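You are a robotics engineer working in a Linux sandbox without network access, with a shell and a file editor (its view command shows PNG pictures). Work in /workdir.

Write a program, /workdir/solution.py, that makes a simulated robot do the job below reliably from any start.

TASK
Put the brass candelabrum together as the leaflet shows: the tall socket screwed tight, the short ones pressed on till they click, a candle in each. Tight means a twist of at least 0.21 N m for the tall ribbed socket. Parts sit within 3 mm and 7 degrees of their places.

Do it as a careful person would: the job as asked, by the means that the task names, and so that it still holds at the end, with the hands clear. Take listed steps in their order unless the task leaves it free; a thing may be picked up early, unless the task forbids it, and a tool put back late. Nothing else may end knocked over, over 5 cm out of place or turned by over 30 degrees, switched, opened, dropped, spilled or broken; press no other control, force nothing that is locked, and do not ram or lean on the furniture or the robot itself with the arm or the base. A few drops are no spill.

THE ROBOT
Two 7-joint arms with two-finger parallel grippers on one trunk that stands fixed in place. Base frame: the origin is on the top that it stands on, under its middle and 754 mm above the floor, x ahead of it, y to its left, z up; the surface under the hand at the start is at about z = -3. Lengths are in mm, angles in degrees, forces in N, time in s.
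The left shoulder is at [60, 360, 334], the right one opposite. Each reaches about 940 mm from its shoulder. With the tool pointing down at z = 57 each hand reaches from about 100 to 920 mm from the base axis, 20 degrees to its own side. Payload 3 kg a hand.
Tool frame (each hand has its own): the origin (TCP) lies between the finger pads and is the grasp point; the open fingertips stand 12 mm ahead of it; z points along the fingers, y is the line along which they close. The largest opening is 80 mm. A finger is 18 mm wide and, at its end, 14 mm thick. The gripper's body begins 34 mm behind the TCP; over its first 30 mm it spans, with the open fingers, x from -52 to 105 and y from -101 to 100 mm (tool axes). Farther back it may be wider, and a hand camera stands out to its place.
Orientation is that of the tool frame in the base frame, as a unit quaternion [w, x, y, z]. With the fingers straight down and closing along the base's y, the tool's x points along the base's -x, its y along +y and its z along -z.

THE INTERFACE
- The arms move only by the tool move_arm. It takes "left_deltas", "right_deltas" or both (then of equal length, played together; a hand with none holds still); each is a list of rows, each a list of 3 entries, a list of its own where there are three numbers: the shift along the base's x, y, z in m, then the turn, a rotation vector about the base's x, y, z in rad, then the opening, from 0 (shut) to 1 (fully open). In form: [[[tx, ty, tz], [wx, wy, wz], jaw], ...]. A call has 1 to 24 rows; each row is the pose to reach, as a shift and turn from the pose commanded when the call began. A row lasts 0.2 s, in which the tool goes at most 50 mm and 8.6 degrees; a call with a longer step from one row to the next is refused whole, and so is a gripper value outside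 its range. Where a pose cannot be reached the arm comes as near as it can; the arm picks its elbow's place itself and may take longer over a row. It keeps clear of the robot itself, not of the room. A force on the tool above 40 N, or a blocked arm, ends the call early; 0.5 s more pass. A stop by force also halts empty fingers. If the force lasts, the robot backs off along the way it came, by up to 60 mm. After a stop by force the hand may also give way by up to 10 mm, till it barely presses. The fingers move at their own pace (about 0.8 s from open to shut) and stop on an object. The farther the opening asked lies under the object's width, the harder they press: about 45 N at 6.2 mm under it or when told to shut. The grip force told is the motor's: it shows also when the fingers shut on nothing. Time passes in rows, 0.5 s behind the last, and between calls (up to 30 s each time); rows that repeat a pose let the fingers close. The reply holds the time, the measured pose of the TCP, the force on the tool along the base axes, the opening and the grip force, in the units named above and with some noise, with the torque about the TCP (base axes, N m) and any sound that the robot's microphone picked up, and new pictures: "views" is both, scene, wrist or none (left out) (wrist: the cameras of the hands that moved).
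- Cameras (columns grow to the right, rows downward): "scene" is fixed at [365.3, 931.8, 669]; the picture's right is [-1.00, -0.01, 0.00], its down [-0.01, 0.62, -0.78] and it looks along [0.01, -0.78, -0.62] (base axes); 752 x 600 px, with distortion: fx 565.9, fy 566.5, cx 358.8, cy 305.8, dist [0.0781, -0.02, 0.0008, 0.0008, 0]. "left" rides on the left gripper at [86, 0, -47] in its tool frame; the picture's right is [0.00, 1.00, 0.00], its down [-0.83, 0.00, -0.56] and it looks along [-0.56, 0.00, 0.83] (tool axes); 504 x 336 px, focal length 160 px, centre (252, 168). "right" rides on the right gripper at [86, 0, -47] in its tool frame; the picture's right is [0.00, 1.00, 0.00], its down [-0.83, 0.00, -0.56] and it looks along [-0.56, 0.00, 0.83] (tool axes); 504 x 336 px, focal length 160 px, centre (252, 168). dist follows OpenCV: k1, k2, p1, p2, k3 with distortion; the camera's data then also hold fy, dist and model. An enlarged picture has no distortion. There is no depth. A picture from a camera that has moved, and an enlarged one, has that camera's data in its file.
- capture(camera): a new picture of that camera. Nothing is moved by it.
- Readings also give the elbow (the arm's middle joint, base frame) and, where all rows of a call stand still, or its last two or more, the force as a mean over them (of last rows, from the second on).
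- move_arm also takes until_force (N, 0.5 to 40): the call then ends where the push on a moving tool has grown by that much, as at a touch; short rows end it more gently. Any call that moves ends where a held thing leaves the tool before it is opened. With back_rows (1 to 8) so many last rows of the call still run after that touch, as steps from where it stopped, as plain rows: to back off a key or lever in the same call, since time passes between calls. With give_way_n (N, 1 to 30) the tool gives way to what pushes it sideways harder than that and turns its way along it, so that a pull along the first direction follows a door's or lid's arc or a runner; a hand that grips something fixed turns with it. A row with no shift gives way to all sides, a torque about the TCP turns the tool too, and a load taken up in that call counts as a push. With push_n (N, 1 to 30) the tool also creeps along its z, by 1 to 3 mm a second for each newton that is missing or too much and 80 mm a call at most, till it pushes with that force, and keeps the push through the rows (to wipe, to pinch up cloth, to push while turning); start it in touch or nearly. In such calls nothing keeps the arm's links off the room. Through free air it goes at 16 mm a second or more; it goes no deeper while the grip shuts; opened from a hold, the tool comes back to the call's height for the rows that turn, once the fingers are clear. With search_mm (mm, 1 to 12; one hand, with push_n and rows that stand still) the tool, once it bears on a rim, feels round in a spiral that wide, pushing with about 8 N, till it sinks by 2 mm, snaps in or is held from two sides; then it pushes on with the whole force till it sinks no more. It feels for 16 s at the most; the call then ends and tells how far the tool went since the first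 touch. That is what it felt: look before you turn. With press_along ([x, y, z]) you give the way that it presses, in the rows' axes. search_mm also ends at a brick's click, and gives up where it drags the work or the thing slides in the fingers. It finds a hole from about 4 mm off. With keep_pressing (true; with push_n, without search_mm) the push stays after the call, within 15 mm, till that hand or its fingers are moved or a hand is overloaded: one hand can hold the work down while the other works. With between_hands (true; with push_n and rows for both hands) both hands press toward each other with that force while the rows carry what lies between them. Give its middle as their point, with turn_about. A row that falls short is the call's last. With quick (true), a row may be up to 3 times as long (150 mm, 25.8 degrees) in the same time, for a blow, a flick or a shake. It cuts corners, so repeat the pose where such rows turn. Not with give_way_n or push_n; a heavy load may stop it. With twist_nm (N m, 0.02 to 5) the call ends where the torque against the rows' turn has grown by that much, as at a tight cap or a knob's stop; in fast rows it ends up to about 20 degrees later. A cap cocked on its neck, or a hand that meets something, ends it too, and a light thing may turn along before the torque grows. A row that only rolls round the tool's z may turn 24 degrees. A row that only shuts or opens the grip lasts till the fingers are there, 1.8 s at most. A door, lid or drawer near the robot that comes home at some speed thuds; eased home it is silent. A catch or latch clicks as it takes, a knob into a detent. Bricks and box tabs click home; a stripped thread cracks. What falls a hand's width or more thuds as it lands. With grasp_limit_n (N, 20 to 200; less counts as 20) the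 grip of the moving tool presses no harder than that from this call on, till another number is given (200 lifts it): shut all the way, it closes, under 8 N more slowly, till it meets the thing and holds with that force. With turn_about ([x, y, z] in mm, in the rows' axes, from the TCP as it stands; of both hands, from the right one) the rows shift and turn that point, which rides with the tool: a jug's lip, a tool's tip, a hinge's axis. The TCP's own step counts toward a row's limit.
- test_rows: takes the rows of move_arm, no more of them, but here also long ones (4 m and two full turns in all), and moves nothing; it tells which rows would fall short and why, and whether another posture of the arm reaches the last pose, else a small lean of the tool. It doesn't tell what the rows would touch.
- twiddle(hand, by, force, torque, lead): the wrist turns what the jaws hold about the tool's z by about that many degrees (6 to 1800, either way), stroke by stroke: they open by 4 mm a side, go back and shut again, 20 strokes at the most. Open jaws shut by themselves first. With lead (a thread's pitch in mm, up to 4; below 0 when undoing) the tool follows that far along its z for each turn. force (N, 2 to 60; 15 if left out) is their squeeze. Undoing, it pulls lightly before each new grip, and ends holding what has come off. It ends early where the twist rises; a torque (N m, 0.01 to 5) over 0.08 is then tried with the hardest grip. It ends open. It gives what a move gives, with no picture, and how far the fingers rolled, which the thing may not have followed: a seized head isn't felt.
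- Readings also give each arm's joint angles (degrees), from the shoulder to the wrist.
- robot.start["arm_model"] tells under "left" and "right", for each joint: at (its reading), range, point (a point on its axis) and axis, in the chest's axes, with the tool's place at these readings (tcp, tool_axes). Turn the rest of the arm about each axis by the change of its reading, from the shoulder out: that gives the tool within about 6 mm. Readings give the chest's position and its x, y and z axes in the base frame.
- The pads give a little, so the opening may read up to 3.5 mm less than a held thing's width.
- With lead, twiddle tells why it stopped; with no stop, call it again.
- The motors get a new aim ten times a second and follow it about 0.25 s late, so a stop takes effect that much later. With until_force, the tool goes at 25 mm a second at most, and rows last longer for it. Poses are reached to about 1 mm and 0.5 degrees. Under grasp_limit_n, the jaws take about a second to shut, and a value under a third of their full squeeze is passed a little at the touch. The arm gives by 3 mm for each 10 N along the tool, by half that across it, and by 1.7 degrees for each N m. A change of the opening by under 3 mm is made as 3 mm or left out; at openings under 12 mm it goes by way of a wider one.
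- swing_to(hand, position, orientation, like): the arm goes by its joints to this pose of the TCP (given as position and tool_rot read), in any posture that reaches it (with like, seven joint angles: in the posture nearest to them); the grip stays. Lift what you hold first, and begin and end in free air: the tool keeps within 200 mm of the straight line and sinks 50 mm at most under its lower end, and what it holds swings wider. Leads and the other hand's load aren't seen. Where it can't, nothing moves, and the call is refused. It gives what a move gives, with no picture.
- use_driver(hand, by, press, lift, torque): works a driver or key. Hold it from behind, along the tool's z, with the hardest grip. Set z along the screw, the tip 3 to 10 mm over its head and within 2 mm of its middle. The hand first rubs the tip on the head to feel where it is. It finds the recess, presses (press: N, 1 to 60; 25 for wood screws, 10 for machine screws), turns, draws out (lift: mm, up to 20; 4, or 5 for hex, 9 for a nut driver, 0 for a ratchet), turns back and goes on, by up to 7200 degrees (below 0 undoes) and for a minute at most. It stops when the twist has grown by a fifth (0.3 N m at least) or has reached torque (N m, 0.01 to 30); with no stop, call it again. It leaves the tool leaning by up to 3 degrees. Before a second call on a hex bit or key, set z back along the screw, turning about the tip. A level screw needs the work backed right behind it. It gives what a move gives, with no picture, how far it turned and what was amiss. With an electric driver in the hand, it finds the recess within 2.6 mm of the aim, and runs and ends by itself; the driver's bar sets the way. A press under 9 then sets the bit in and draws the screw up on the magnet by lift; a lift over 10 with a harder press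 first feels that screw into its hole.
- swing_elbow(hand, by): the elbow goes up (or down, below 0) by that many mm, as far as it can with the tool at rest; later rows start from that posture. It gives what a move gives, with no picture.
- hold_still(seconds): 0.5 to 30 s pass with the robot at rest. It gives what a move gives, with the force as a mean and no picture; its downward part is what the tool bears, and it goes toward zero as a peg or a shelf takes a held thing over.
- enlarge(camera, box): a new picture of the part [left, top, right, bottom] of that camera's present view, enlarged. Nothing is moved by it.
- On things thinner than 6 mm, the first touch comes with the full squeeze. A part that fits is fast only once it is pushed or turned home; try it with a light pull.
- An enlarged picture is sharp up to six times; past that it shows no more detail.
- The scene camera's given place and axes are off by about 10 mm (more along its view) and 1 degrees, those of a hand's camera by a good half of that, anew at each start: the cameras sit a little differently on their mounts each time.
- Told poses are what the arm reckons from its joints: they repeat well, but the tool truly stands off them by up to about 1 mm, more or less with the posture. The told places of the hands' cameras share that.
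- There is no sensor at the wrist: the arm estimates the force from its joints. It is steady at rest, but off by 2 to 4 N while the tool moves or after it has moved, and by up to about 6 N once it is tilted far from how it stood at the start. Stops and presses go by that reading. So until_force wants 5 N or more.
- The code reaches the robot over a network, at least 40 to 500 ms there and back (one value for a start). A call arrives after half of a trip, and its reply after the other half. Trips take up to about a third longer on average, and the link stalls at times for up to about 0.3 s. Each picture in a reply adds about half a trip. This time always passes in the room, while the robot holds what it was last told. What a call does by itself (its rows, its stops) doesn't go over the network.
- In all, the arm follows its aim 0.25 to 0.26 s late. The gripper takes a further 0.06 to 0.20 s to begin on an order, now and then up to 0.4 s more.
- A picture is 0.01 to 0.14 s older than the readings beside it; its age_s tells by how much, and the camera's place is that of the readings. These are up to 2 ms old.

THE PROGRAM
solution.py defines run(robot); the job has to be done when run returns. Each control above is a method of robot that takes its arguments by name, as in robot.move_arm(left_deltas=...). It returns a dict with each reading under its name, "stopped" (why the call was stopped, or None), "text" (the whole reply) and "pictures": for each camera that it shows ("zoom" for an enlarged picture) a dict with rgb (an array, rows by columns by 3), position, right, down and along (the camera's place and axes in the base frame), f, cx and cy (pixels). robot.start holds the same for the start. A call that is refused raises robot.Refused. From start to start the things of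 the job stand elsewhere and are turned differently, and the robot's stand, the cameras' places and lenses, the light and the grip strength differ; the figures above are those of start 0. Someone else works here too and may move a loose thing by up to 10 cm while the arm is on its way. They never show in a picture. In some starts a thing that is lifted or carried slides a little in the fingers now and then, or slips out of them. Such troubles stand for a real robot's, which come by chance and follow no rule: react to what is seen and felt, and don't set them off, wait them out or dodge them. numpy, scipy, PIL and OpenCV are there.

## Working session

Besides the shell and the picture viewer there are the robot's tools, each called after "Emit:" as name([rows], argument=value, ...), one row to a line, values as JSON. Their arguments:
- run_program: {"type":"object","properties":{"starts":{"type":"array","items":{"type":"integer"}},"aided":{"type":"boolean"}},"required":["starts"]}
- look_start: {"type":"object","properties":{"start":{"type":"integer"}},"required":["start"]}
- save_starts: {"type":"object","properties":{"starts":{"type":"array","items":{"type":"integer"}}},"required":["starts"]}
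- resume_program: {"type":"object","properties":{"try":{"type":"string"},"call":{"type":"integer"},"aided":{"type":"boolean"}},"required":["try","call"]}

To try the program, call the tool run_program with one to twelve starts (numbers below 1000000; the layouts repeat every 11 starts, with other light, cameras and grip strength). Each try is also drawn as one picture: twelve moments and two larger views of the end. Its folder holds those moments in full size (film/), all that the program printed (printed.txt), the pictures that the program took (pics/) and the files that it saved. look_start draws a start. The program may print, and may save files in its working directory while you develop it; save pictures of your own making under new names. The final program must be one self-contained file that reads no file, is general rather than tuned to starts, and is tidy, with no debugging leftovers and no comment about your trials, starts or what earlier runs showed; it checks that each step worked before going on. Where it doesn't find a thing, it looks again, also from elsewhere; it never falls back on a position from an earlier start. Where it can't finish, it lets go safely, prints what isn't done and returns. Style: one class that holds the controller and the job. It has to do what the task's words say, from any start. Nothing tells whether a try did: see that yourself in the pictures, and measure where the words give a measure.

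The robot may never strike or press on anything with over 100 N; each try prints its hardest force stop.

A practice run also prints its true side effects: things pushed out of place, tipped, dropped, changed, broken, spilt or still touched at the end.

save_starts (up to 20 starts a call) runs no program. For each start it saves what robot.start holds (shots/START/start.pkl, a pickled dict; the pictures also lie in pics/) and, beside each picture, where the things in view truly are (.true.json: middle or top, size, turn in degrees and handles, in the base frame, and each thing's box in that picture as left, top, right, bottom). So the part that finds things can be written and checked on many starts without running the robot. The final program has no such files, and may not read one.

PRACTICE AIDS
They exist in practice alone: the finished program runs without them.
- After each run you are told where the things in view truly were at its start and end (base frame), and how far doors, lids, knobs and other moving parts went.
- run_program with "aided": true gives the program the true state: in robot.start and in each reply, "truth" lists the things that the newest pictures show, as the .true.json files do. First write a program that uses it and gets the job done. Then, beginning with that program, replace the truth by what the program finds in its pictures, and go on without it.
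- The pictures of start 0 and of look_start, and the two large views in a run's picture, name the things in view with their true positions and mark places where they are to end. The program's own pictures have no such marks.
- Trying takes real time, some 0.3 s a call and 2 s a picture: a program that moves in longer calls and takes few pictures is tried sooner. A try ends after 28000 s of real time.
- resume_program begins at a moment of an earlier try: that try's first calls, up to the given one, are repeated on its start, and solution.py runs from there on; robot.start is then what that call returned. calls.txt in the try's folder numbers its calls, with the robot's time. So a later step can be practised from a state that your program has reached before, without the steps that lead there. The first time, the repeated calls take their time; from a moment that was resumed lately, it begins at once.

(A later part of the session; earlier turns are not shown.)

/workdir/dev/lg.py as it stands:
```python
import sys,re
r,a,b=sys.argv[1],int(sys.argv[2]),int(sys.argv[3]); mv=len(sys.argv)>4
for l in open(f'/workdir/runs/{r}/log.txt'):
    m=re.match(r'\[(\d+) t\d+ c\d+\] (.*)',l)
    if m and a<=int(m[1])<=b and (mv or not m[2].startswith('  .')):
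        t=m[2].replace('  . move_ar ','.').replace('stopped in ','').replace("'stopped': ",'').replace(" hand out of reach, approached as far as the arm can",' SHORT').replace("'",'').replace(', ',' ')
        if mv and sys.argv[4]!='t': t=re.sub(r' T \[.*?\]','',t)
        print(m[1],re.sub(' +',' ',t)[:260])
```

```bash
cd /workdir && for s in 57 59; do echo == $s; grep -E "heard" runs/059_start$s/log.txt | sed -E "s/^(\[[0-9]+).*move_ar . [0-9]+ (\{[^}]*\})? *(\[[^]]*\]).*('heard.*)/\1 \2 \3 \4/; s/'press_along': \[0, 0, -1\]//" | cut -c1-170; done; echo; python3 dev/lg.py 059_start59 668 678 m | cut -c1-130; python3 dev/lg.py 059_start59 1018 1031 m | cut -c1-130; python3 dev/lg.py 059_start59 1131 1144 m | cut -c1-130; echo; python3 dev/lg.py 059_start57 1119 1132 m | cut -c1-130; grep -h "check short socket" runs/059_start*/log.txt runs/039_start*/log.txt | python3 -c "
import sys,re,numpy as np
t=[np.hypot(*[float(x) for x in l.split('[')[2].strip(' ]\n').split()][3:5]) for l in sys.stdin]
print(len(t),np.round(np.sort(t)[-45:],1))"
```

```text
== 57
[711 {'push_n': 22, } [135.4, 34.7, 161.3] 'heard': 'snap'}
[787 {'push_n': 14, } [318.4, -49.8, 162.2] 'heard': 'snap'}
[863 {'push_n': 22, } [186.1, -100.2, 177.7] 'heard': 'snap'}
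[987 {'push_n': 22, } [266.3, 84.4, 177.2] 'heard': 'snap'}
== 59
[535  [334.0, 211.1, 119.1] 'heard': 'thud'}
[676 {'push_n': 18, } [139.8, 15.4, 166.4] 'heard': 'snap'}
[739 {'push_n': 22, } [339.9, -4.0, 166.6] 'heard': 'snap'}
[815 {'push_n': 22, } [239.1, -96.3, 182.4] 'heard': 'snap'}
[891 {'push_n': 18, } [237.0, 105.3, 182.3] 'heard': 'snap'}

669 .r 6 {until_force: 12} [138.9 14.5 192.2] F [-1.1 -0.4 -1.2] o 0.0 21.9 [ 53 -16 27 158 12 37 39] 
670 refit [ 0.38 0.34 -0.2 -0.44 0.17 -0. ]
671 .r 1 [139.5 14.3 192.4] F [-1.3 -1.4 -0.9] o 0.0 21.7 [ 52 -16 27 158 12 37 39] 
672 .r 6 {until_force: 8} [139.6 14.8 172.5] F [0.5 -2.9 0.5] o 0.0 21.5 [ 52 -12 28 158 11 33 40] 
673 .r 5 {until_force: 5} [139.7 14.9 172.5] F [0.5 -2.2 -0.3] o 0.0 21.6 [ 52 -12 28 158 11 33 40] {row 4 (right hand): touch}
674 .r 6 {push_n: 10 press_along: [0 0 -1]} [139.7 15.0 170.7] F [0.2 -4.6 9.4] o 0.0 21.9 [ 52 -12 28 158 10 33 41] 
675 .r 6 {push_n: 14 press_along: [0 0 -1]} [140.0 15.4 170.2] F [0.4 -5.0 12.6] o 0.0 22.3 [ 51 -12 28 158 10 33 41] 
676 .r 6 {push_n: 18 press_along: [0 0 -1]} [139.8 15.4 166.4] F [-0.7 -5.8 16.8] o 0.0 21.9 [ 51 -11 29 158 10 32 41] {heard: sna
677 .r 6 {push_n: 22 press_along: [0 0 -1]} [139.6 15.4 166.2] F [-1.4 -7.8 22.5] o 0.0 21.9 [ 51 -11 29 158 10 32 41] 
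678 .r 6 {push_n: 3 press_along: [0 0 -1]} [139.5 15.0 166.4] F [-0.5 -2.9 3.7] o 0.0 21.9 [ 51 -11 29 158 10 32 41] 
1018 .l 6 [118.4 -30.7 233.8] F [1.3 -1.6 -1.5] o 0.0 19.9 [ 91 -18 -10 154 -5 44 55] 
1020 .l 6 {until_force: 12} [143.5 13.3 187.7] F [0.3 -1.5 0.4] o 0.0 19.9 [ 87 -19 -12 163 -6 36 51] 
1021 refit [ 1.42 -0.32 -0.96 0.08 -0.17 -0.03]
1022 .l 1 [144.3 12.7 186.9] F [0.0 -1.1 0.2] o 0.0 20.1 [ 87 -18 -12 162 -6 36 51] 
1023 .l 5 {until_force: 8} [144.9 12.3 169.0] F [-0.9 0.5 6.3] o 0.0 20.5 [ 87 -15 -12 164 -6 31 50] 
1024 .l 5 {until_force: 5} [145.2 11.8 169.2] F [0.4 -0.6 1.5] o 0.0 19.6 [ 87 -15 -12 163 -6 31 50] {row 5 (left hand): touch}
1025 .l 6 {push_n: 10 press_along: [0 0 -1]} [145.1 11.8 168.7] F [-1.3 -1.8 8.9] o 0.0 20.1 [ 87 -15 -12 163 -6 31 50] 
1026 .l 6 {push_n: 14 press_along: [0 0 -1]} [144.8 11.3 167.7] F [-2.6 1.7 14.1] o 0.0 20.0 [ 87 -15 -12 163 -6 31 50] 
1027 .l 6 {push_n: 18 press_along: [0 0 -1]} [144.7 11.4 167.5] F [-4.6 1.4 17.7] o 0.0 19.7 [ 87 -15 -12 163 -6 31 50] 
1028 .l 6 {push_n: 22 press_along: [0 0 -1]} [144.4 11.3 167.2] F [-5.1 3.5 22.6] o 0.0 20.4 [ 87 -15 -12 163 -6 31 50] 
1029 .l 6 {push_n: 26 press_along: [0 0 -1]} [144.2 11.2 167.1] F [-5.5 4.4 25.6] o 0.0 20.1 [ 87 -14 -12 163 -6 31 50] 
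1030 .l 6 {push_n: 30 press_along: [0 0 -1]} [143.7 10.9 166.8] F [-6.0 6.1 30.9] o 0.0 19.8 [ 87 -14 -12 163 -6 31 50] 
1031 .l 6 {push_n: 3 press_along: [0 0 -1]} [144.9 12.6 167.8] F [-1.8 -0.7 3.0] o 0.0 19.9 [ 86 -15 -11 163 -6 31 50] 
1132 .l 6 {until_force: 12} [143.4 12.9 185.7] F [0.6 -0.9 0.7] o 0.0 20.1 [ 79 -18 -3 163 -2 35 93] 
1133 refit [ 0.23 0.76 -0.22 -0.02 0.21 0.01]
1134 .l 1 [143.0 14.4 185.9] F [-0.1 -0.8 0.7] o 0.0 20.3 [ 79 -18 -3 164 -1 34 92] 
1135 .l 6 {until_force: 8} [143.7 13.5 168.0] F [-0.4 -0.1 1.2] o 0.0 20.3 [ 79 -15 -3 163 -1 32 92] {row 6 (left hand): touch}
1136 .l 1 [143.9 13.6 169.0] F [-0.4 -0.9 0.1] o 0.0 20.0 [ 79 -15 -3 163 -1 32 92] 
1137 .l 5 {until_force: 5} [144.0 13.6 168.2] F [0.2 -0.8 0.1] o 0.0 20.1 [ 79 -15 -3 164 -2 31 92] {row 5 (left hand): touch}
1138 .l 6 {push_n: 10 press_along: [0 0 -1]} [143.6 13.3 167.4] F [-2.3 1.8 9.8] o 0.0 19.5 [ 79 -15 -3 164 -1 31 92] 
1139 .l 6 {push_n: 14 press_along: [0 0 -1]} [143.3 13.4 167.0] F [-5.7 2.6 13.5] o 0.0 20.4 [ 79 -15 -3 163 -1 31 92] 
1140 .l 6 {push_n: 18 press_along: [0 0 -1]} [143.0 13.2 166.7] F [-6.5 3.9 18.9] o 0.0 19.9 [ 79 -14 -3 164 -1 31 92] 
1141 .l 6 {push_n: 22 press_along: [0 0 -1]} [142.9 13.0 166.7] F [-7.0 4.5 21.6] o 0.0 19.9 [ 79 -14 -3 163 -1 31 92] 
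1142 .l 6 {push_n: 26 press_along: [0 0 -1]} [142.5 12.8 166.5] F [-7.0 6.0 24.9] o 0.0 20.1 [ 79 -14 -3 163 -1 31 92] 
1143 .l 6 {push_n: 30 press_along: [0 0 -1]} [142.6 12.7 166.7] F [-8.0 7.5 30.1] o 0.0 20.0 [ 79 -14 -3 163 -1 31 92] 
1144 .l 6 {push_n: 3 press_along: [0 0 -1]} [143.0 13.2 167.1] F [-4.4 -0.2 3.2] o 0.0 20.3 [ 79 -15 -2 164 -1 31 92] 

1119 .r 2 [146.7 79.8 227.1] F [1.7 -0.1 1.3] o 0.0 29.4 [ 35 -11 44 145 11 44 86] 
1121 .r 6 {until_force: 12} [134.2 30.8 182.1] F [-0.3 1.8 2.2] o 0.0 29.2 [ 38 -14 43 155 16 36 82] 
1122 refit [-0.14 0.21 0.36 -0.12 0.04 -0.01]
1123 .r 1 [133.5 32.4 182.1] F [-0.7 1.7 0.1] o 0.0 29.3 [ 38 -14 44 155 16 35 83] 
1124 .r 5 {until_force: 8} [133.6 32.0 163.2] F [1.1 0.2 4.0] o 0.0 29.4 [ 36 -10 45 156 13 31 85] 
1125 .r 5 {until_force: 5} [133.6 32.1 163.0] F [0.5 0.6 1.8] o 0.0 29.5 [ 36 -10 45 156 13 32 85] {row 5 (right hand): touch}
1126 .r 6 {push_n: 10 press_along: [0 0 -1]} [134.4 32.8 162.5] F [0.3 -0.1 12.2] o 0.0 29.3 [ 36 -9 45 156 13 31 85] 
1127 .r 6 {push_n: 14 press_along: [0 0 -1]} [134.6 32.9 162.4] F [-0.2 -0.6 12.7] o 0.0 28.8 [ 36 -9 45 156 13 31 85] 
1128 .r 6 {push_n: 18 press_along: [0 0 -1]} [134.7 33.0 161.3] F [-0.7 -1.9 18.3] o 0.0 29.7 [ 36 -9 45 156 13 31 85] 
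1129 .r 6 {push_n: 22 press_along: [0 0 -1]} [134.7 32.9 161.2] F [1.5 -1.6 20.9] o 0.0 29.8 [ 36 -9 45 156 13 31 85] 
1130 .r 6 {push_n: 26 press_along: [0 0 -1]} [134.7 33.0 161.1] F [1.0 -4.3 26.9] o 0.0 29.4 [ 36 -9 46 156 13 31 86] 
1131 .r 6 {push_n: 30 press_along: [0 0 -1]} [134.7 33.0 161.1] F [1.1 -5.5 29.9] o 0.0 29.6 [ 36 -9 46 156 13 31 86] 
1132 .r 6 {push_n: 3 press_along: [0 0 -1]} [133.8 31.8 161.3] F [1.7 2.8 3.4] o 0.0 29.6 [ 36 -9 45 156 13 31 85] 
195 [0.6 0.6 0.6 0.6 0.7 0.7 0.7 0.7 0.7 0.8 0.8 0.8 0.8 0.9 0.9 0.9 1.  1.
 1.1 1.1 1.2 1.2 1.3 1.3 1.3 1.9 2.1 2.7 3.2 3.2 3.2 3.6 3.6 3.8 3.9 4.6
 4.8 4.8 4.9 5.1 5.1 6.7 6.7 6.8 7.8]
```

```bash
cd /workdir && grep "check short socket" runs/059_start*/log.txt runs/039_start*/log.txt | python3 -c "
import sys,re,numpy as np
for l in sys.stdin:
    t=np.hypot(*[float(x) for x in l.split('[')[2].strip(' ]\n').split()][3:5])
    if t>1.5: print(round(t,1),l.strip()[5:])"; grep "check candle" runs/059_start*/log.txt runs/039_start*/log.txt | python3 -c "
import sys,re,numpy as np
for l in sys.stdin:
    v=[float(x) for x in l.split('[')[2].strip(' ]\n').split()]; t=np.hypot(*v[3:5])
    if t>1.5: print(round(t,1),l.strip()[5:])"
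```

```text
2.7 059_start48/log.txt:[834 t1248 c185] check short socket 0.20 [ 1.8   3.69 -0.13  2.32 -1.43  0.01]
3.2 059_start48/log.txt:[843 t1256 c186] check short socket 0.17 [ 1.83  0.98  1.5   3.13  0.45 -0.  ]
2.1 059_start48/log.txt:[853 t1267 c186] check short socket 0.21 [-1.14  0.76 -1.3   1.67 -1.25 -0.01]
3.6 059_start57/log.txt:[1005 t1832 c194] check short socket 0.84 [ 0.26  0.07  1.82  3.02 -2.01 -0.01]
3.9 059_start57/log.txt:[1014 t1840 c194] check short socket 0.89 [ 0.7  -0.26  1.21  3.08 -2.35  0.  ]
3.8 059_start57/log.txt:[1023 t1850 c195] check short socket 0.87 [ 1.04  0.    1.14  3.09 -2.24 -0.02]
6.8 059_start59/log.txt:[910 t1405 c189] check short socket 0.90 [-1.1   0.03  2.97  1.13  6.69  0.06]
6.7 059_start59/log.txt:[919 t1412 c189] check short socket 0.90 [-0.79 -0.52  2.91  1.08  6.58 -0.04]
6.7 059_start59/log.txt:[928 t1421 c189] check short socket 0.85 [-0.83  0.46  3.2   1.17  6.58  0.02]
4.8 059_start59/log.txt:[1039 t1514 c194] check short socket 0.88 [ 0.27 -0.34  0.76  1.    4.65 -0.  ]
4.6 059_start59/log.txt:[1048 t1520 c195] check short socket 0.90 [ 0.37 -0.27  0.75  0.99  4.5  -0.01]
5.1 059_start59/log.txt:[1057 t1527 c195] check short socket 0.88 [-0.77  0.52  0.97  1.01  5.   -0.  ]
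4.9 059_start59/log.txt:[1067 t1540 c195] check short socket 0.86 [-0.85 -0.08  1.07  0.96  4.79  0.01]
5.1 039_start44/log.txt:[712 t1138 c191] check short socket 0.28 [ 3.11 -4.    0.26 -4.92 -1.14  0.01]
3.6 039_start44/log.txt:[721 t1145 c191] check short socket 0.15 [ 0.46 -4.32  0.01 -3.61  0.01 -0.03]
4.8 039_start44/log.txt:[731 t1157 c191] check short socket 0.30 [-4.45  3.19 -2.85  2.56  4.09 -0.06]
1.9 039_start51/log.txt:[1028 t1696 c244] check short socket 0.46 [ 2.55 -0.46 -0.29 -1.9  -0.06  0.01]
7.8 039_start51/log.txt:[1037 t1704 c244] check short socket 0.89 [ 0.21 -0.9   2.51 -2.14  7.48 -0.12]
3.2 039_start51/log.txt:[1127 t1785 c248] check short socket 0.85 [ 0.41 -0.12  0.82 -0.86  3.07  0.02]
3.2 039_start51/log.txt:[1154 t1812 c250] check short socket 0.87 [ 0.83 -0.16  1.09 -0.86  3.06  0.03]
2.6 039_start51/log.txt:[1269 t1972 c260] check candle 0.73 [ 1.75 -0.21  0.81  0.06  2.55 -0.  ]
2.1 039_start51/log.txt:[1368 t2107 c266] check candle 0.85 [ 2.18 -0.53  0.99 -0.08  2.05  0.  ]
```

```bash
cd /workdir && ls && wc -l src/*.py && cat build.py && cat dev/dbg.py
```

```text
build.py
dev
mont.py
pics
runs
shots
solution.py
src
src_v17
src_v27
src_v39
src_v52
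src_v55
src_v59
start0
v
   93 src/a_head.py
  176 src/b_shapes.py
  213 src/c_vision.py
   87 src/d_arms.py
   90 src/e_job.py
  234 src/f_control.py
   51 src/g_seeing.py
   50 src/h_survey.py
  165 src/i_search.py
  282 src/j_hands.py
  336 src/k_job.py
 1777 total
import glob,sys,re
s=''.join(open(f).read() for f in sorted(glob.glob('/workdir/src/[a-y]_*.py'))).rstrip()+'\n'
open('/workdir/dev/sol.py','w').write(s+'\n\ndef log(*a): print(*a)\ndef show(*a,**k): pass\nsave=show\n')
if sys.argv[1:]:
    for extra in sys.argv[1:]: s+='\n\n'+open(extra).read()
else: s=re.sub(r'.*#D\n','',s)
open('/workdir/solution.py','w').write(s)
import pickle, time, os, sys, traceback
np.set_printoptions(precision=2, suppress=True, linewidth=250, legacy="1.25")
LIMIT = [1300, 10800]; _T0 = time.time()
_L = open('log.txt', 'w'); _N = [0, 0.0, 0]
def log(*a): print('[%d t%.0f c%.0f]' % (_N[0], _N[1], time.process_time()), *a, file=_L, flush=True)
def bare(v): return Record(**{k: x for k, x in vars(v).items() if k not in ('arm', 'fields', 'blinds')}, hand=v.arm.name, blinds=[(b.kind, b.pose) for b in v.blinds])
def show(tag, views, group, others=(), within=None):
    os.makedirs('dbg', exist_ok=True); ims = []
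    for view in views:
        im = np.clip(view.rgb * 1.3, 0, 255).astype(np.uint8)
        for it in group:
            s = scan_edges(it, view, list(others) + list(group), 1.0, within)
            if not s: continue
            u, v, _ = project(view, s.points)
            for a, b, c in zip(u, v, support(s)): cv2.circle(im, (int(a * 16), int(b * 16)), 14, (0, 255, 0) if c > .4 else (255, 0, 255), -1, cv2.LINE_AA, 4)
        ims.append(im)
    if not ims: return
    h = max(i.shape[0] for i in ims); _N[2] += 1
    name = 'dbg/%04d_%03d_%s' % (_N[0], _N[2], tag.replace(' ', '_'))
    cv2.imwrite(name + '.jpg', np.hstack([np.pad(i, ((0, h - len(i)), (0, 0), (0, 0))) for i in ims])[..., ::-1])
    if h < 400: pickle.dump(dict(views=[Record(**dict(vars(bare(v)), rgb=cv2.imencode('.jpg', v.rgb, [1, 97])[1])) for v in views], group=[(t.kind, t.pose) for t in group], others=[(t.kind, t.pose) for t in others], within=within), open(name + '.pkl', 'wb'))
class Spy:
    def __init__(s, r): s.r = r; s.start = r.start; s.Refused = r.Refused; s.truth = r.start.get('truth')
    def __getattr__(s, name):
        def f(**k):
            if time.process_time() > LIMIT[0] or time.time() - _T0 > LIMIT[1]: raise SystemExit('time cap')
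            try: r = getattr(s.r, name)(**k)
            except s.Refused as e: log('REFUSED', name, e); raise
            finally: _N[0] += 1
            _N[1] = r.get('time_s', _N[1])
            e = {a: str(b).split('; the commanded')[0].replace('the force on the tool changed by as much as was asked', 'touch') for a, b in r.items() if not a.startswith(('left_', 'right_', 'chest')) and a not in ('text', 'truth', 'pictures', 'time_s') and not a.startswith('stopped in') and 'times;' not in a and 'allow' not in a and a != 'stops so far' and b is not None}
            h = k.get('hand') or ('left' if 'left_deltas' in k else 'right')
            if h + '_position' in r:
                rows = k.get(h + '_deltas', [])
                log('  .', name[:7], h[0], len(rows), {a: b for a, b in k.items() if 'deltas' not in a and a != 'hand'} or '', r[h + '_position'], 'F', r[h + '_force'], 'T', r[h + '_ft_torque'], 'o', r[h + '_opening'], r[h + '_grasp_force'], np.round(r[h + '_joint angles']).astype(int), e or '')
            elif name == 'test_rows' and any('short' in a for a in e): log('  . test', str(e)[:200])
            return r
        return f
log({k: v for k, v in os.environ.items() if 'THREADS' in k})
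def save(a, tag):
    os.makedirs('state', exist_ok=True); log('=====', tag)
    pickle.dump({k: v for k, v in vars(a).items() if k != 'robot'}, open('state/%04d.pkl' % _N[0], 'wb'))
def restore(robot, pattern):
    import glob
    j = np.r_[robot.start['left_joint angles'], robot.start['right_joint angles']]
    S = [(f, pickle.load(open(f, 'rb'))) for f in glob.glob('/workdir/runs/%s.pkl' % pattern)]
    f, d = min(S, key=lambda s: np.abs(np.r_[s[1]['arms'][0].joints, s[1]['arms'][1].joints] - j).sum())
    a = Assembler.__new__(Assembler); a.seat = None; a.tried = []; a.searched = []; vars(a).update(d); a.robot = Spy(robot); a.read(robot.start); log('restored', f); _N[0] = int(f[-8:-4])
    for i in a.things(): i.form = SHAPES[i.kind]
    a.rack = next(i for i in a.fixtures if i.kind == 'rack')
    for arm in a.arms: vars(arm).setdefault('trail', [])
    return a
def guarded(f):
    try: f()
    except Exception as e: log(traceback.format_exc()); raise SystemExit(repr(e))
```

```bash
cd /workdir && cat src/k_*.py
```

```text
    # --------------------------------------------------------------------------------- job

    def fetch(self, seat):
        """Gets a part into a hand so that it can be set onto the seat, and gives that arm."""
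        kind, targets = seat.kind, seat.targets
        for _ in range(10):
            for plain, place in product(([kind], []), WORK_AREA[0] + lattice((1, 2, 0), 1)[::2] * (150, 230, 0)):
                if not any(item.kind == kind for item in self.loose):
                    self.review(place, (200, 200, 0), plain=plain)
            items = [item for item in self.loose if item.kind == kind]
            items = [item for item in items if is_on(item, seat)] or items
            if not items:
                raise LookupError(f"no {kind} is in sight")
            for variants in (1, 25):
                direct = self.plans(items, targets, 0.7 * np.arange(len(targets)), PARTS[kind].lean, variants)
                plan = self.take(plan for plan in direct if plan.cost < 16)
                if not plan:
                    plans = self.plans(items, *self.stopovers(kind, targets), variants=variants)
                    plans += [plan for plan in direct if plan.cost >= 16]
                    plan = self.take(sorted(plans, key=lambda plan: plan.cost))
                if any(plan is each for each in direct):
                    return plan.arm
                if plan:
                    self.set_down(plan.arm, plan.goals)
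                    break
            else:
                others, item = self.in_the_way(items)
                if not (others and self.clear_away(others, [middle(item)]) or self.drag(items)):
                    self.forget(*items)
                    raise RuntimeError(f"no {kind} can be grasped")
        raise RuntimeError(f"the {kind} cannot be got into the hand the right way round")

    def clear_away(self, items, avoid=()):
        """Moves one of the parts to a free spot, away from the places to avoid; tells whether it could."""
        items = [item for item in items if item.kind == items[0].kind]
        plan = self.take(self.plans(items, *self.stopovers(items[0].kind, avoid=avoid), variants=5))
        if plan:
            self.set_down(plan.arm, plan.goals)
        return bool(plan)

    def aim(self, arm, seat):
        """Brings the held part just over its seat, by what the camera shows of both; gives the pose to lower it to."""
        near = tip_of(seat) - 10 * Z, 32
        target, first = self.bring(arm, seat.targets, tip_of(seat))
        views = [first] + self.glances(arm, near[0], 80)
        self.measure_grip(arm)
        for view, aside in product(views, (-1.5, 1.5)):
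            view.blinds.append(thing(seat.kind, view.tool @ frame(aside * Y + X) @ arm.grip))
        group = [thing(item.kind, item.pose) for item in self.built]
        guide = group[self.built.index(seat.guide)]
        score = fit(group, views, (), (5, 2), (3, 3, 1), within=near)
        log("aim %.2f" % score, (guide.pose - seat.guide.pose)[:3, 3])  #D
        score = max(score, fit([guide], views, group, (1.5, 1), (1, 1, 0.5), within=(tip_of(seat), 20)))
        shift = (guide.pose - seat.guide.pose)[:3, 3]
        log("aim %.2f" % score, shift)  #D
        show("aim " + seat.kind, views, group, (), near)  #D
        if score < 0.4:
            raise RuntimeError(f"the place for the {seat.kind} is not where it was")
        return shifted(target, shift)

    def insert(self, arm, seat):
        """Lowers the held part onto its seat; a socket stops a little higher, where its thread or catch begins."""
        for attempt in range(3):
            target = self.aim(arm, seat)
            tool, depth = target @ inverse(arm.grip), tip_of(seat)[2] - target[2, 3]
            for over, step in ((7, 3), (3, 1)):
                self.glide(arm, shifted(tool, (depth + over) * Z), step)
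            log("off", twist_between(tool, arm.pose) * np.repeat((1, 57.3), 3))  #D
            if self.glide(arm, shifted(tool, -Z), 2, until_force=7) and 12 < apart(arm.pose, tool) < depth - 35:
                self.glide(arm, shifted(tool, -Z), 2, until_force=7)
            log("end", twist_between(tool, arm.pose) * np.repeat((1, 57.3), 3))  #D
            deep = tool[2, 3] + max(4, depth - (2.5 if "socket" in seat.kind else 35))
            if (attempt or seat.kind == "arm") and arm.pose[2, 3] > deep:
                self.play(arm, [arm.pose] * 4, search_mm=4, push_n=8, press_along=DOWN)
            if arm.pose[2, 3] < deep:
                return
        raise RuntimeError(f"the {seat.kind} does not go onto its seat")

    def screw(self, seat, item):
        """Screws a socket down till it bears more than the twist asked for; gives the arm that did it."""
        plan = next(filter(self.reach, self.plans([item], seat.targets, lean=0)), None)
        if not plan:
            raise RuntimeError("the tall socket cannot be reached on its seat")
        arm, hold, seat.caught = plan.arm, plan.arm.pose[:3, 3] - 3 * Z, True
        for _ in range(10):
            reply = self.read(self.robot.twiddle(hand=arm.name, by=540, force=12, torque=1.2 * TIGHT, lead=PITCH))
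            arm.jaw = arm.opening
            self.glide(arm, pointing(hold, heading(-arm.pose[:3, 0]), 0), 2)
            twist = self.borne_twist(arm) if reply["stopped"] else 0
            if twist > 1.1 * TIGHT:
                print(f"The tall socket is tight at {twist:.2f} N m.")
                return arm
        raise RuntimeError("the tall socket does not get tight")

    def borne_twist(self, arm):
        """Turns the socket slowly on by a few degrees, and gives the twist that this took."""
        self.set_jaw(arm, 0)
        twists = [arm.torque[2]]
        for _ in range(6):
            self.play(arm, [arm.pose @ turn(Z, 1)] * 3)
            twists.append(arm.torque[2])
        self.free_fingers(arm)
        log("twists", np.array(twists), arm.torque[2])  #D
        return np.mean(twists[-3:]) - (twists[0] + arm.torque[2]) / 2

    def free_fingers(self, arm):
        """Opens the fingers; a pad that clings to the socket holds them back, and gives in to a light, steady pull."""
        self.set_jaw(arm, arm.opening + 10)
        for _ in range(60):
            if arm.opening < arm.jaw - 1:
                self.play(arm, [arm.pose] * 6, push_n=12, press_along=Z.tolist())

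    def press(self, seat, item):
        """Presses on a socket's rim, harder and harder, till it clicks and is home; gives the arm that did it."""
        plans = self.touches(item, carry(item.pose, item.form.height * Z), (0, -6, 6, -12, 12), 0 * Z)
        plan = next(filter(self.reach, sorted(plans, key=lambda plan: plan.cost + abs(plan.way.lean))), None)
        if not plan:
            raise RuntimeError("the short socket cannot be reached on its seat")
        arm, least = plan.arm, 30 if seat.caught else 22
        self.glide(arm, frame(arm.pose[:3, 3] - 3 * Z, plan.tool[:3, :3]), 0.7, until_force=5)
        for force in (10, 14, 18, 22, 26, 30, 30, 30):
            self.play(arm, [arm.pose] * 6, push_n=force, press_along=DOWN)
            if seat.caught and force >= least:
                break
        else:
            self.glide(arm, shifted(arm.pose, -4 * Z), 0.3, until_force=5)
        self.play(arm, [arm.pose] * 6, push_n=3, press_along=DOWN)
        self.glide(arm, shifted(arm.pose, 20 * Z), 5)
        if not seat.caught:
            raise RuntimeError("the short socket does not click")
        return arm

    @staticmethod
    def occupant(seat, views, others):
        """The part as the views show it on a seat, or stuck on its way there, with its score."""
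        yaws = (0, -4, 4) if seat.kind == "arm" else (0,)
        guesses = [thing(seat.kind, shifted(seat.pose, rise * Z) @ turn(Z, yaw))
                   for rise in np.arange(0, seat.depth + 4, 4) for yaw in yaws]
        for guess in guesses:
            guess.score = fit([guess], views, others, (4, 3, 2, 1), (2, 2, 1.5), (4, 4, 3))
        best = max(guesses, key=lambda guess: guess.score + 0.03 * (apart(guess.pose, seat.pose) < 3))
        log("check", seat.kind, "%.2f" % best.score, twist_between(seat.pose, best.pose) * np.repeat((1, 57.3), 3))  #D
        show("check " + seat.kind, views, [best], others)  #D
        return best

    def inspect(self, seat, arm=None):
        """Looks whether a seat holds its part, first with this arm from where it is; one that sits amiss is loose."""
        there = [item for item in self.loose if is_on(item, seat)]
        self.built += [seat] * (seat not in self.built)
        sight = middle(seat), 2 * seat.form.half.max() + 50
        seen, sits = [], False
        for views in chain([self.glances(arm, *sight)] if arm else [], self.close_ups(*sight)):
            part = self.occupant(seat, views, self.screens(seat, *there))
            if part.score > 0.47:
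                seen.append(part)
                level = angle_between(part.pose[:3, 2], Z) < (3.5 if "socket" in seat.kind else 6)
                sits = level and apart(part.pose, seat.pose) < 6 and abs(part.pose[2, 3] - seat.pose[2, 3]) < 3
            if sits:
                break
        self.loose = [item for item in self.loose if item not in there]
        if sits and (seat.fast or "socket" not in seat.kind):
            return True
        self.built.remove(seat)
        self.loose += sorted(seen, key=lambda part: part.score)[-1:]
        seat.caught, seat.fast = seat.caught and bool(seen), False
        return False

    def add(self, seat):
        """Sets a part onto a seat, fastens it if it is a socket, and looks whether it sits."""
        save(self, seat.kind)  #D
        if not all([self.inspect(other) for other in seat.after]):
            raise RuntimeError(f"a {seat.after[0].kind} has moved from its place")
        seat.pose = seat.guide.pose @ seat.offset
        seat.targets = [shifted(seat.pose, short * Z) for short in np.arange(0, np.clip(seat.depth - 35, 1, 60), 5)]
        there = [item for item in self.loose if is_on(item, seat)]
        seat.caught = seat.caught and bool(there) and "socket" in seat.kind
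        if not seat.caught:
            arm, self.seat = self.fetch(seat), seat
            self.insert(arm, seat)
            there = [self.let_go(arm)]
        if "socket" in seat.kind:
            self.seat = seat
            arm, seat.fast = (self.screw if seat.kind == "tall socket" else self.press)(seat, there[0]), True
        sits, self.seat = self.inspect(seat, arm), None
        if not sits:
            raise RuntimeError(f"the {seat.kind} does not sit in its place")

    def fill(self, seats):
        for seat in seats:
            if seat not in self.built:
                self.add(seat)

    def recover(self, place):
        """Empties the hands after a mishap at a place, and looks anew: there, and all over if a part is missing."""
        if self.seat and self.seat not in self.built:
            self.built.append(self.seat)  # its part may have landed on it
        self.draw_back()
        if np.linalg.norm((place - self.foot.pose[:3, 3])[:2]) < 180:
            self.find_foot()
        self.empty_hands()
        if self.seat:
            self.inspect(self.seat)
            self.seat = None
        self.review(place)
        if self.missing():
            self.review(*WORK_AREA, [view for arm in self.arms for view in self.overlook(arm, STATIONS)], ())

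    def persist(self, step, *arguments):
        """Does a step of the job, and after a mishap again, for as long as the job gets on."""
        failures, place = [], None
        while True:
            try:
                if place is not None:
                    self.recover(place)
                    place = None
                return step(*arguments)
            except (RuntimeError, self.robot.Refused):
                log("TROUBLE", sys.exc_info()[1])  #D
                save(self, "trouble")  #D
                failures.append(len(self.built))
                if failures.count(failures[-1]) == TRIES:
                    raise
                self.tried.append(min(self.arms, key=lambda arm: arm.resting).pose)
                place = self.tried[-1][:3, 3] if place is None else place

    def move_work(self, pose):
        """Notes a new pose of the foot, with all that is on it."""
        motion = pose @ inverse(self.foot.pose)
        for item in self.built + [item for item in self.loose if self.seat and is_on(item, self.seat)]:
            item.pose = motion @ item.pose

    def find_foot(self):
        """Looks whether the work still stands where it did, and finds it anew if not."""
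        foot = thing("foot", self.foot.pose)
        views = self.look_around(middle(foot), 300)
        best_matches([foot], views, (), lattice((130, 130, 0), 4), 4)
        score = fit([foot], views, (), (6, 3, 1.5), (4, 4, 0.5))
        log("foot %.2f" % score, (foot.pose - self.foot.pose)[:3, 3])  #D
        if score > 0.35 and apart(foot.pose, self.foot.pose) > 3:
            self.move_work(foot.pose)
            branch = next((item for item in self.built if item.kind == "arm" and item is not self.seat), None)
            if branch:
                yaws = np.arange(-44, 45)
                scores = [match([thing("arm", branch.pose @ turn(Z, yaw))], views, (), Z[None] * 0, 2) for yaw in yaws]
                self.move_work(foot.pose @ turn(Z, yaws[np.argmax(scores)]))
            else:
                self.find_square()

    def find_square(self):
        """Finds how the foot's square stem is turned, from close by."""
        arm, near, yaws = self.arms[0], (carry(self.foot.pose, 148 * Z), 30), []
        for side in (-30, 0, 30, 60):
            tool = pointing((0, 0, 0), side, 0)
            if self.travel(arm, shifted(tool, near[0] - carry(tool, np.array((25, 0, 70))))):
                views = [self.look(arm, near[0], 50)]
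                guesses = [thing("foot", frame(self.foot.pose[:3, 3]) @ turn(Z, yaw)) for yaw in range(0, 90, 10)]
                for guess in guesses:
                    guess.score = fit([guess], views, (), (3, 1, 0.6, 0.6), (2, 2, 1), (0, 0, 8), near)
                best = max(guesses, key=lambda guess: guess.score)
                if best.score < 0.5:
                    raise RuntimeError("the foot is not where it was")
                yaws.append(heading(best.pose[:3, 0]))
                show("square", views, [best], (), near)  #D
        log("square", np.array(yaws))  #D
        if not yaws:
            raise RuntimeError("the foot's stem cannot be looked at")
        mean = np.angle(np.exp(4j * np.radians(yaws)).sum(), deg=True) / 4
        self.foot.pose = frame(self.foot.pose[:3, 3]) @ turn(Z, mean + np.median((yaws - mean + 45) % 90 - 45))

    def find_pegs(self, branches):
        """Finds how the arms have come to lie within their play on the stem."""
        views = sum(islice(self.close_ups(middle(branches[0]), 260), 2), [])
        for branch in branches:
            guesses = [thing("arm", branch.pose @ turn(Z, yaw)) for yaw in (0, -2, 2, -4, 4)]
            others = [item for item in self.built if item is not branch]
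            best = max(guesses, key=lambda guess: fit([guess], views, others, (3, 2, 1), (2, 2, 1), (0, 0, 2)))
            log("pegs", twist_between(branch.pose, best.pose) * np.repeat((1, 57.3), 3))  #D
            branch.pose = frame(branch.pose[:3, 3], best.pose[:3, :3])
        show("pegs", views, branches, self.built)  #D

    def make_room(self):
        """Moves away the parts that could no longer be grasped once the arms are on."""
        crown = [thing("arm", self.foot.pose @ frame(z * Z) @ turn(Z, yaw)) for z, yaw in ((100, 0), (116, 90))]
        crown += [thing(kind, branch.pose @ frame((x, 0, 18))) for branch in crown for x in (-100, 100)
                  for kind in ("pan", "short socket")]
        done = [item for item in self.loose if item.kind == "arm"]
        for _ in range(len(self.loose) + 3):
            for item in [item for item in self.loose if item not in done][:1]:
                done.append(item)
                ignore = [item] if np.linalg.norm((item.pose - self.foot.pose)[:2, 3]) < 230 else self.loose
                self.built += crown
                cost = min(self.stances(arm, item.kind, [item.pose], grips(item.kind), ignore)[1].min()
                           for arm in self.arms)
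                del self.built[-len(crown):]
                if cost > 15:  #D
                    log("make room", item.kind, middle(item), cost)  #D
                if cost > 15 and not self.clear_away([item]) and ignore != [item]:
                    self.drag([item])

    def build(self):
        """The steps of the leaflet, in its order."""
        stack = (("column", 30, 0), ("arm", 100, 0), ("arm", 116, 90), ("ball", 132, 0), ("pan", 162, 0),
                 ("tall socket", 165, 0))
        stem = [make_seat(kind, self.foot, frame(z * Z) @ turn(Z, yaw), 175 - z) for kind, z, yaw in stack]
        pans = [make_seat("pan", branch, frame((x, 0, 16)), 13.5) for branch in stem[1:3] for x in (-100, 100)]
        sockets = [make_seat("short socket", pan.guide, shifted(pan.offset, 3 * Z), 10.5, [pan]) for pan in pans]
        candles = [make_seat("candle", cup, frame((cup.form.height - CUP) * Z), CUP) for cup in sockets + stem[-1:]]
        candles[0].after = sockets  # the jolt of one click can tip a socket that clicked before
        self.persist(self.find_square)
        self.persist(self.fill, stem[:1])
        self.persist(self.make_room)
        self.persist(self.fill, stem)
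        self.persist(self.find_pegs, stem[1:3])
        self.persist(self.fill, pans + sockets + candles)
        for candle in candles:
            self.persist(self.inspect, candle)
        self.persist(self.fill, candles)

    def run(self):
        try:
            self.survey()
            self.build()
        except (RuntimeError, LookupError, self.robot.Refused) as trouble:
            log(traceback.format_exc())  #D
            done = [item.kind for item in self.built if item is not self.seat]
            left = [f"{part.count - done.count(kind)} x {kind}" for kind, part in PARTS.items()
                    if done.count(kind) < part.count]
            print(f"Not finished: {trouble}. Not in place: {', '.join(left) or 'nothing that is known'}.")
        for step in [self.draw_back, self.empty_hands] + [partial(self.rest, arm) for arm in self.arms]:
            with suppress(RuntimeError, self.robot.Refused):
                step()


def run(robot):
    return guarded(lambda: Assembler(Spy(robot)).run())  #D
    Assembler(robot).run()
```

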